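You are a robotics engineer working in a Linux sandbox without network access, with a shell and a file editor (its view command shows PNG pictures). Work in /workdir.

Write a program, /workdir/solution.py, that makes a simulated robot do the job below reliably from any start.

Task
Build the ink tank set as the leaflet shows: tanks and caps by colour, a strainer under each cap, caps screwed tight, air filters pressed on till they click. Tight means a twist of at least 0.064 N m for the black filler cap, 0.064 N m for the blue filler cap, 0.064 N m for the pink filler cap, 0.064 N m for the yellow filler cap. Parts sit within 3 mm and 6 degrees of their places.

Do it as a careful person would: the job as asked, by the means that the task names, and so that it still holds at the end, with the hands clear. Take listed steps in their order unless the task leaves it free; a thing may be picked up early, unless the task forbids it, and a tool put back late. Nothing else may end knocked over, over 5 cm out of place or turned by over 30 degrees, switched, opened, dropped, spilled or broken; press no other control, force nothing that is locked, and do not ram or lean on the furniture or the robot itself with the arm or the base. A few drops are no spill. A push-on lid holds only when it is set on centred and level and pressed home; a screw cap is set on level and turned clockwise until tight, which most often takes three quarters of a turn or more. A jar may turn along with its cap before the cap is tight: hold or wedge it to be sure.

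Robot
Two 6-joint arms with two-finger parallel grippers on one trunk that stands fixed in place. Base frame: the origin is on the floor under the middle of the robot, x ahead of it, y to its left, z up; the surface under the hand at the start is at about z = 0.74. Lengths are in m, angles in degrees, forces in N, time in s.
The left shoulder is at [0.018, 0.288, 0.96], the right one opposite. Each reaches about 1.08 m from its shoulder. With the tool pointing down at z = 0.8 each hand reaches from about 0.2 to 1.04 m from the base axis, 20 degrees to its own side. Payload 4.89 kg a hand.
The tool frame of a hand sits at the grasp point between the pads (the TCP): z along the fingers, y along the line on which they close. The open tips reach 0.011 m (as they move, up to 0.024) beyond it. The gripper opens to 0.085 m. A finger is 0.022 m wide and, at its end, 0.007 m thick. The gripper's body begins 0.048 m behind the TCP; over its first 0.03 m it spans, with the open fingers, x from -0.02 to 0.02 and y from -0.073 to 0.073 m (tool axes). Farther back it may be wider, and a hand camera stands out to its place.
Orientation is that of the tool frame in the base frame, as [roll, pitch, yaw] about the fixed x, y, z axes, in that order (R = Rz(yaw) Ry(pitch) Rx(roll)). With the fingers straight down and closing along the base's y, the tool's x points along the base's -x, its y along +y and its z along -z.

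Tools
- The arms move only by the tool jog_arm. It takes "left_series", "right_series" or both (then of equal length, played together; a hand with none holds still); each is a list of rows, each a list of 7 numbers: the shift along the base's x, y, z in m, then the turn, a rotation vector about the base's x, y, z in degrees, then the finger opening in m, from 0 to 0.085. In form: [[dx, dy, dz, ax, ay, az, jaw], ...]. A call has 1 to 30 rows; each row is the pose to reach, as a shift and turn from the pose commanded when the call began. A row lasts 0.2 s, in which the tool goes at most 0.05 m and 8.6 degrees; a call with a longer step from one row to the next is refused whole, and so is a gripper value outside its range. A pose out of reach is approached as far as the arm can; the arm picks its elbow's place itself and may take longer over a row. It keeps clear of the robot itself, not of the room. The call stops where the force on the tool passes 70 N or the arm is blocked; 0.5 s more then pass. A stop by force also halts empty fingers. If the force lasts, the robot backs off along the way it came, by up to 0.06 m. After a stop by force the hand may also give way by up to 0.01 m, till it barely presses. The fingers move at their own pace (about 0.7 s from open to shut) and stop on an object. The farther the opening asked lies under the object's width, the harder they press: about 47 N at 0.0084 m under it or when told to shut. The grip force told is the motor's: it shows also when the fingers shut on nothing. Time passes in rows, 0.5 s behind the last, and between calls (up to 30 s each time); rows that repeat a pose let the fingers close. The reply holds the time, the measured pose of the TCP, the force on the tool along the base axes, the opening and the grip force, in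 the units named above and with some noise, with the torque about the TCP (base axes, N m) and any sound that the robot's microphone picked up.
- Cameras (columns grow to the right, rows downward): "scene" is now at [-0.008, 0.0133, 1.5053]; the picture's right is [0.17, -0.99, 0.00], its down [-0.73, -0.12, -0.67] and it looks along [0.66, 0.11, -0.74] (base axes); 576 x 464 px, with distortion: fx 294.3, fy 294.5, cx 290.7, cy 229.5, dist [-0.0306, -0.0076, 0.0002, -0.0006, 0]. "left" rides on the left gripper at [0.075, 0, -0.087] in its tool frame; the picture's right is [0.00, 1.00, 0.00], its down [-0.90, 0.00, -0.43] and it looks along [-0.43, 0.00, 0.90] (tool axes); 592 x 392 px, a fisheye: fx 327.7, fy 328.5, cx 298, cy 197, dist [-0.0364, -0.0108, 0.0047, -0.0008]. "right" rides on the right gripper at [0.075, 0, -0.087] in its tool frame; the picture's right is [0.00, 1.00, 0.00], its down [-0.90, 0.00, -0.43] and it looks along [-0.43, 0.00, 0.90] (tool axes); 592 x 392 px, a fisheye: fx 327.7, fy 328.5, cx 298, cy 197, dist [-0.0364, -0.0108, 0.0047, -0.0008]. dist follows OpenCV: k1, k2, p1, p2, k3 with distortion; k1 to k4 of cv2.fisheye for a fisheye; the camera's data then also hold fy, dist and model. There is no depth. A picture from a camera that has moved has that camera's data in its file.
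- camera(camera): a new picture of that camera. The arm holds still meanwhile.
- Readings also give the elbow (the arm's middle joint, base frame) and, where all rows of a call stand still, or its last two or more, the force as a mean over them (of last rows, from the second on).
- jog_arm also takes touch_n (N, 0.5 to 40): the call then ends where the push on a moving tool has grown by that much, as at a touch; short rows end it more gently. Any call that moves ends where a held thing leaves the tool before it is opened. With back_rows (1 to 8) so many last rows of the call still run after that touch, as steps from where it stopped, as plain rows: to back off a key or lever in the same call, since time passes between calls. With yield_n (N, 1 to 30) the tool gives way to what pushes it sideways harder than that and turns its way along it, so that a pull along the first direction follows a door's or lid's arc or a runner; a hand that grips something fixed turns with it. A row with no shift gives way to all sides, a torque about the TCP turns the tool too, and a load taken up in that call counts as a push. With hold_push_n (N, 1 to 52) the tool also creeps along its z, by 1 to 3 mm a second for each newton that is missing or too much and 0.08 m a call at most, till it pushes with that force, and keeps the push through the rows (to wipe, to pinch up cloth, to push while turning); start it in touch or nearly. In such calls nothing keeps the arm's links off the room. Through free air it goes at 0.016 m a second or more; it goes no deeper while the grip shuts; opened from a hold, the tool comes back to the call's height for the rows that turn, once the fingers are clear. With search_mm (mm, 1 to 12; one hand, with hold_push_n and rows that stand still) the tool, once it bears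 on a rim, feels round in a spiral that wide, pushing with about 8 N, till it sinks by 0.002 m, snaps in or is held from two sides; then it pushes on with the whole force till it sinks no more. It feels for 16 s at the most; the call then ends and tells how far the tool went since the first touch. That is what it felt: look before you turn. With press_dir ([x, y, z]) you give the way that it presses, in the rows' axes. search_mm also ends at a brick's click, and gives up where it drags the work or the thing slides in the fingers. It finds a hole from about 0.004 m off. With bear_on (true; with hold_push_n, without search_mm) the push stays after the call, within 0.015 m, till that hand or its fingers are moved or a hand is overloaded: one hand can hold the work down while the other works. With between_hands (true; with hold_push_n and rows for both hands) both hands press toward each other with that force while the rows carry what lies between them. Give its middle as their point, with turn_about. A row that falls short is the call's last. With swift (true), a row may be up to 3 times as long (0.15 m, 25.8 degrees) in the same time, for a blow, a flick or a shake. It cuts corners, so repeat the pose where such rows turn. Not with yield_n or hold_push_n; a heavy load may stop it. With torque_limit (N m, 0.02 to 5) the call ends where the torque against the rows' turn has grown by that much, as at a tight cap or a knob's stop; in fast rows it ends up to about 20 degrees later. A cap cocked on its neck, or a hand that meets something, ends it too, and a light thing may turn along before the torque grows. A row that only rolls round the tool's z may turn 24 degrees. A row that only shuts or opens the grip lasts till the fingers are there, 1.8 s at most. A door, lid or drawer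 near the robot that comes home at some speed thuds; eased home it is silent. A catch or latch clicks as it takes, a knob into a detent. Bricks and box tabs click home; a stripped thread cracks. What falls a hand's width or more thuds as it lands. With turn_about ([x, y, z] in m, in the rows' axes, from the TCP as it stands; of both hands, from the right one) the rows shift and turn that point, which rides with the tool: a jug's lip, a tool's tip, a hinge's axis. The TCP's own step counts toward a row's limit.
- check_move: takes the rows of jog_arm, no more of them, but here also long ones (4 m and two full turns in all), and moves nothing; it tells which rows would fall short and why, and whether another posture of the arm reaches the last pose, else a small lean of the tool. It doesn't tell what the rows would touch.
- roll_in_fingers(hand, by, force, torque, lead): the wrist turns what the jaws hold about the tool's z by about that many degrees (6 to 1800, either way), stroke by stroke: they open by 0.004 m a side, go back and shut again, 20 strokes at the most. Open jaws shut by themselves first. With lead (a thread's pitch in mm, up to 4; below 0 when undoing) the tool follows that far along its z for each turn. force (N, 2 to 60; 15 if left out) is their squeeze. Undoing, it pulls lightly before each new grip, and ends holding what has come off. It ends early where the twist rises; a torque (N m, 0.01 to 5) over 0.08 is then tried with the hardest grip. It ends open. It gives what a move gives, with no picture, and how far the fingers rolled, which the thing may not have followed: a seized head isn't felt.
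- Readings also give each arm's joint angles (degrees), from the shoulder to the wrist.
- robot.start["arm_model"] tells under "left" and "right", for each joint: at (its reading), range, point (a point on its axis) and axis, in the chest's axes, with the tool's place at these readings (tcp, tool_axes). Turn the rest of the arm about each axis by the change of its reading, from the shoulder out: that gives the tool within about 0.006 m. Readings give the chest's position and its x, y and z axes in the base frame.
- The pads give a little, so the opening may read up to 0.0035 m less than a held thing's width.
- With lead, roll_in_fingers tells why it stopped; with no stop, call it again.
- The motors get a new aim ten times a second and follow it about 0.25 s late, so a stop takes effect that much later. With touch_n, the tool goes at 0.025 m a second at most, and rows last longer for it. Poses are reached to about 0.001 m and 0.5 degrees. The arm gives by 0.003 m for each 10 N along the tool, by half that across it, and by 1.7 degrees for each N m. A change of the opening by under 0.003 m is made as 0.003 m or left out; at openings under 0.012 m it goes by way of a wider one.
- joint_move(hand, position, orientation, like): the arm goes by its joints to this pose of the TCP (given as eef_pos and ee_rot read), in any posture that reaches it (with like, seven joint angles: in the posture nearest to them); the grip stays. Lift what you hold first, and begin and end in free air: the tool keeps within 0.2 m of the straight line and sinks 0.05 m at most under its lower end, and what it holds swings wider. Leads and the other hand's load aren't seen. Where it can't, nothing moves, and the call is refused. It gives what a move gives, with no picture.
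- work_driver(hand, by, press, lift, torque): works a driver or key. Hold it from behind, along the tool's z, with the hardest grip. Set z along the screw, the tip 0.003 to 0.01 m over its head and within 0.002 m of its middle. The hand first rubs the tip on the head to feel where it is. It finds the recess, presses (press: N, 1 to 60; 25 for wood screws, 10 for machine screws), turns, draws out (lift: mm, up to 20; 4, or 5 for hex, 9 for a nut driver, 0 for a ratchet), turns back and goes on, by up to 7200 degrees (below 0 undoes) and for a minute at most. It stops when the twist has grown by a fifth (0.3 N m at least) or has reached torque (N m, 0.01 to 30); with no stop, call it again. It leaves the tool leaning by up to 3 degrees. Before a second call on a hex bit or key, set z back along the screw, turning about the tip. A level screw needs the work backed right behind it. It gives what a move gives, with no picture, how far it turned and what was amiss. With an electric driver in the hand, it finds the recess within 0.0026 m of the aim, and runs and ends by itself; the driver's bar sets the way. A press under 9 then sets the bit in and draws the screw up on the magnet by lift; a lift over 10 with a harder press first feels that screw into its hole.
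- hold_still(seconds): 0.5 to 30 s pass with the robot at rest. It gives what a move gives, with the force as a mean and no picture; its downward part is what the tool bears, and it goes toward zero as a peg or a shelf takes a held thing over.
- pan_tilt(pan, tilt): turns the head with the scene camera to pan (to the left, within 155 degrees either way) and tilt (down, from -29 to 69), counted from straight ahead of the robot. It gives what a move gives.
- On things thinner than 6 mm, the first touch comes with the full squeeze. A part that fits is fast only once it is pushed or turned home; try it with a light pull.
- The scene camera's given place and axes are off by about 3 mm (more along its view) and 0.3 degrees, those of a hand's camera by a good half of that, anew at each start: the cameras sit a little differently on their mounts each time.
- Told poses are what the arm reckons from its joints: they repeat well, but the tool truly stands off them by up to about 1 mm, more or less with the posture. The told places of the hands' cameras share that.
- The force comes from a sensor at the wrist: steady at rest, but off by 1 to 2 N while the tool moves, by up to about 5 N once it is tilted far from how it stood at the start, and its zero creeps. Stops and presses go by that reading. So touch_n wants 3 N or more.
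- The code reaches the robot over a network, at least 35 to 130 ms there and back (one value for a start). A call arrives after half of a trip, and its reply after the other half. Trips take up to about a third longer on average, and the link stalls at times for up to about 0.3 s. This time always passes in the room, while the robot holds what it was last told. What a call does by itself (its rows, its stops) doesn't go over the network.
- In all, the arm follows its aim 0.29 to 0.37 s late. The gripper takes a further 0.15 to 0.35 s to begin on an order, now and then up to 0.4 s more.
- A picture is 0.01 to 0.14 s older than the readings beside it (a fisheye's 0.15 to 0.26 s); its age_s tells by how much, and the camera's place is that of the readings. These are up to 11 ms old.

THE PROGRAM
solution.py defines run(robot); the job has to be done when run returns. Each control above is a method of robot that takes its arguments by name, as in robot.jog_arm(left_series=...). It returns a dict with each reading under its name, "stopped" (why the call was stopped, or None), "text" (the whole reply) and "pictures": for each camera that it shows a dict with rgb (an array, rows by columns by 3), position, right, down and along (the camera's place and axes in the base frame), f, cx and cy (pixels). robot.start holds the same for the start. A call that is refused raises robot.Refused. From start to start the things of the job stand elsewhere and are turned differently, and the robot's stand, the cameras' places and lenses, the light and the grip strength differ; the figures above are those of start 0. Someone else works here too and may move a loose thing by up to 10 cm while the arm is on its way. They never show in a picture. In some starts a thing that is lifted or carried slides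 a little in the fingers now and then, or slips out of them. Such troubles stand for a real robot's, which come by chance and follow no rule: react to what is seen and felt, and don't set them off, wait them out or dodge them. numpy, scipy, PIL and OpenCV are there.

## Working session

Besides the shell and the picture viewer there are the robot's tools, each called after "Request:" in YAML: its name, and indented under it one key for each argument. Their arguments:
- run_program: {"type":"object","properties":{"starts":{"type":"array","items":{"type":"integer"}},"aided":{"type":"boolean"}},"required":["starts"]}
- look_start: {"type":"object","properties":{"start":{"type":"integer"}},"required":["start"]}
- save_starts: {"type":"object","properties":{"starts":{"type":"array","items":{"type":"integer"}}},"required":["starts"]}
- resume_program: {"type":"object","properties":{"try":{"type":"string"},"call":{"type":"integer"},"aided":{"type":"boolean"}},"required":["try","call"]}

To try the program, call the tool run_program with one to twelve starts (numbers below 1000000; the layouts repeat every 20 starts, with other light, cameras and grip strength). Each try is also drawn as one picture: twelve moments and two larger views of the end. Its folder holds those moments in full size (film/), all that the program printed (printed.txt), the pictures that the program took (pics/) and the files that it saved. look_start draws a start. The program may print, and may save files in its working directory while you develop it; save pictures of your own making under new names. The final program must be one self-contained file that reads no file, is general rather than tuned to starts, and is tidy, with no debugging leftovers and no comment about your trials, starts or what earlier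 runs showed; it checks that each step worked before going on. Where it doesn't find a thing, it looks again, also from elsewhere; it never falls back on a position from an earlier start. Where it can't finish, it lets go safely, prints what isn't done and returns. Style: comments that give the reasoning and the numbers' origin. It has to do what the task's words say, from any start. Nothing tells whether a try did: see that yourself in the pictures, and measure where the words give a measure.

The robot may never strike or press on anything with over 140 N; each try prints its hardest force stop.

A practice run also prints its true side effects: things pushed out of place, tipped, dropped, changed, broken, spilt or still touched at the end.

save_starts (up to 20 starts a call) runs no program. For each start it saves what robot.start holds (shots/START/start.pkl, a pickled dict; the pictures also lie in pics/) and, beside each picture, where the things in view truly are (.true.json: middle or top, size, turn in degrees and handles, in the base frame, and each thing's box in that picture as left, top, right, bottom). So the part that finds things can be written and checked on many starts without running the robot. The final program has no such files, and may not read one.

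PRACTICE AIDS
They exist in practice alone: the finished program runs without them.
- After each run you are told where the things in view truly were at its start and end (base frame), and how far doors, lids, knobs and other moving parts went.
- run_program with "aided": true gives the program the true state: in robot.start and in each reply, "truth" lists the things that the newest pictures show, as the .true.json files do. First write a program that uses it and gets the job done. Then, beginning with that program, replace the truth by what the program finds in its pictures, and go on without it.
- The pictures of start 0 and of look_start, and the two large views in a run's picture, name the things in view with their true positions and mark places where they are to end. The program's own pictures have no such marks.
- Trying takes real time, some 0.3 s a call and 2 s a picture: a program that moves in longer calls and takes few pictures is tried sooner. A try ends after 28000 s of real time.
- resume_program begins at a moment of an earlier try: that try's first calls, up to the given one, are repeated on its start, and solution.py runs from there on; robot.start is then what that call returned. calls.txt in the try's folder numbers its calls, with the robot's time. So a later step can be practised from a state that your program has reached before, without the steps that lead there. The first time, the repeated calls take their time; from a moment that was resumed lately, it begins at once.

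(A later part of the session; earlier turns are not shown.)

View /workdir/check030_strainers.png

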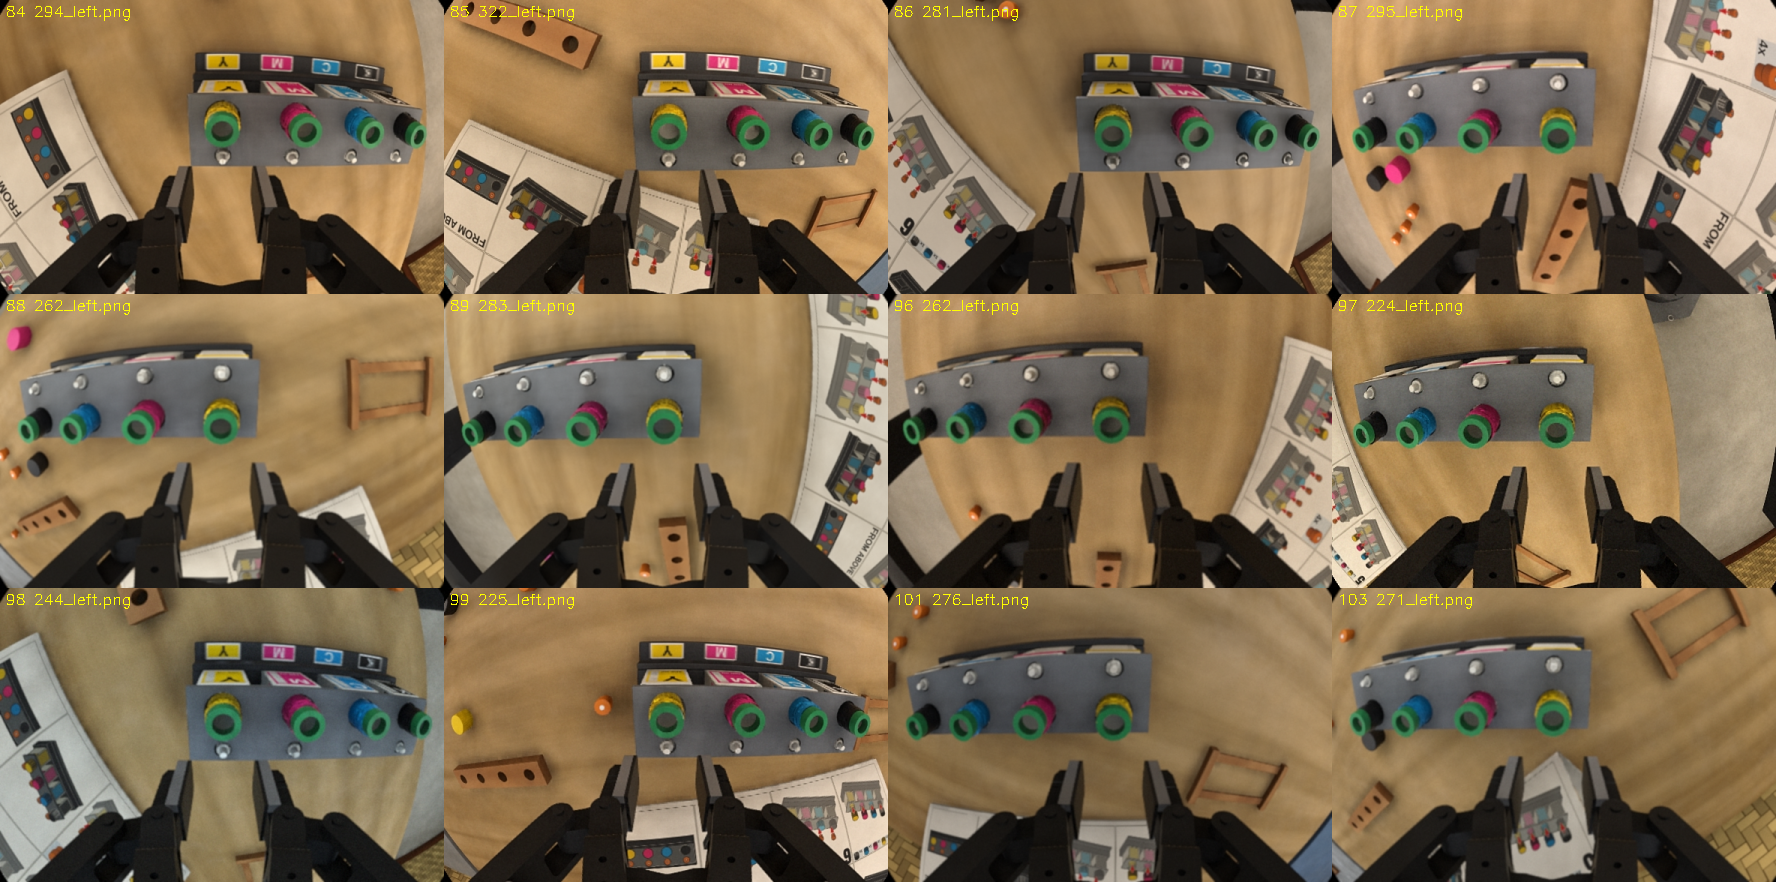

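View /workdir/check030_end.png

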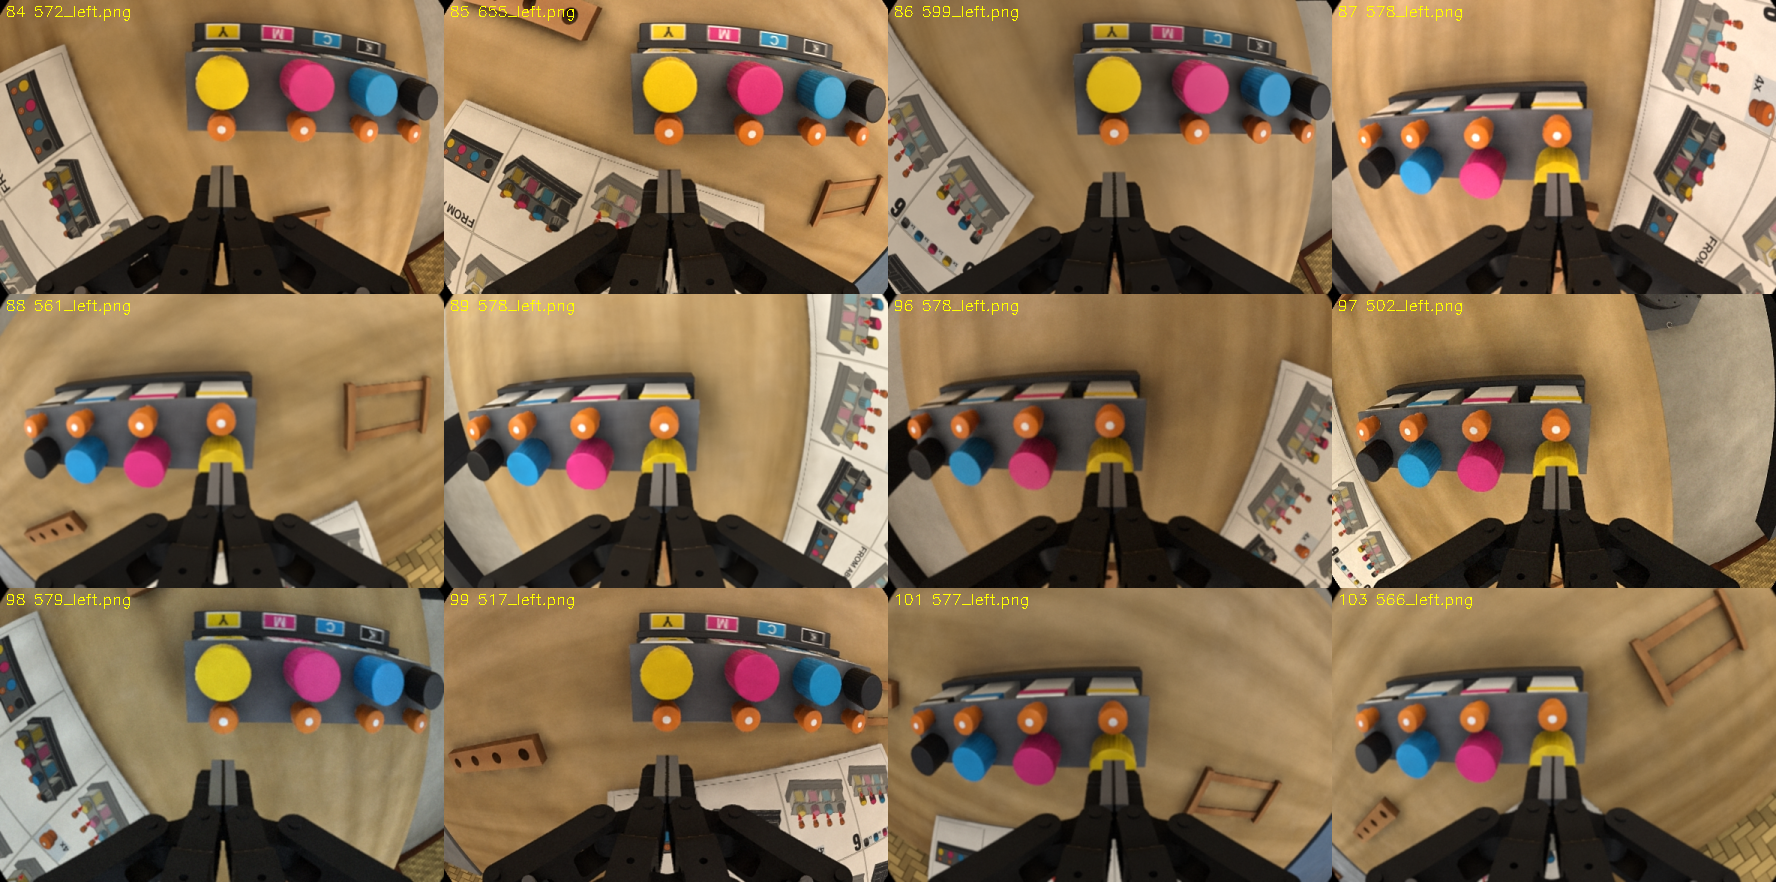

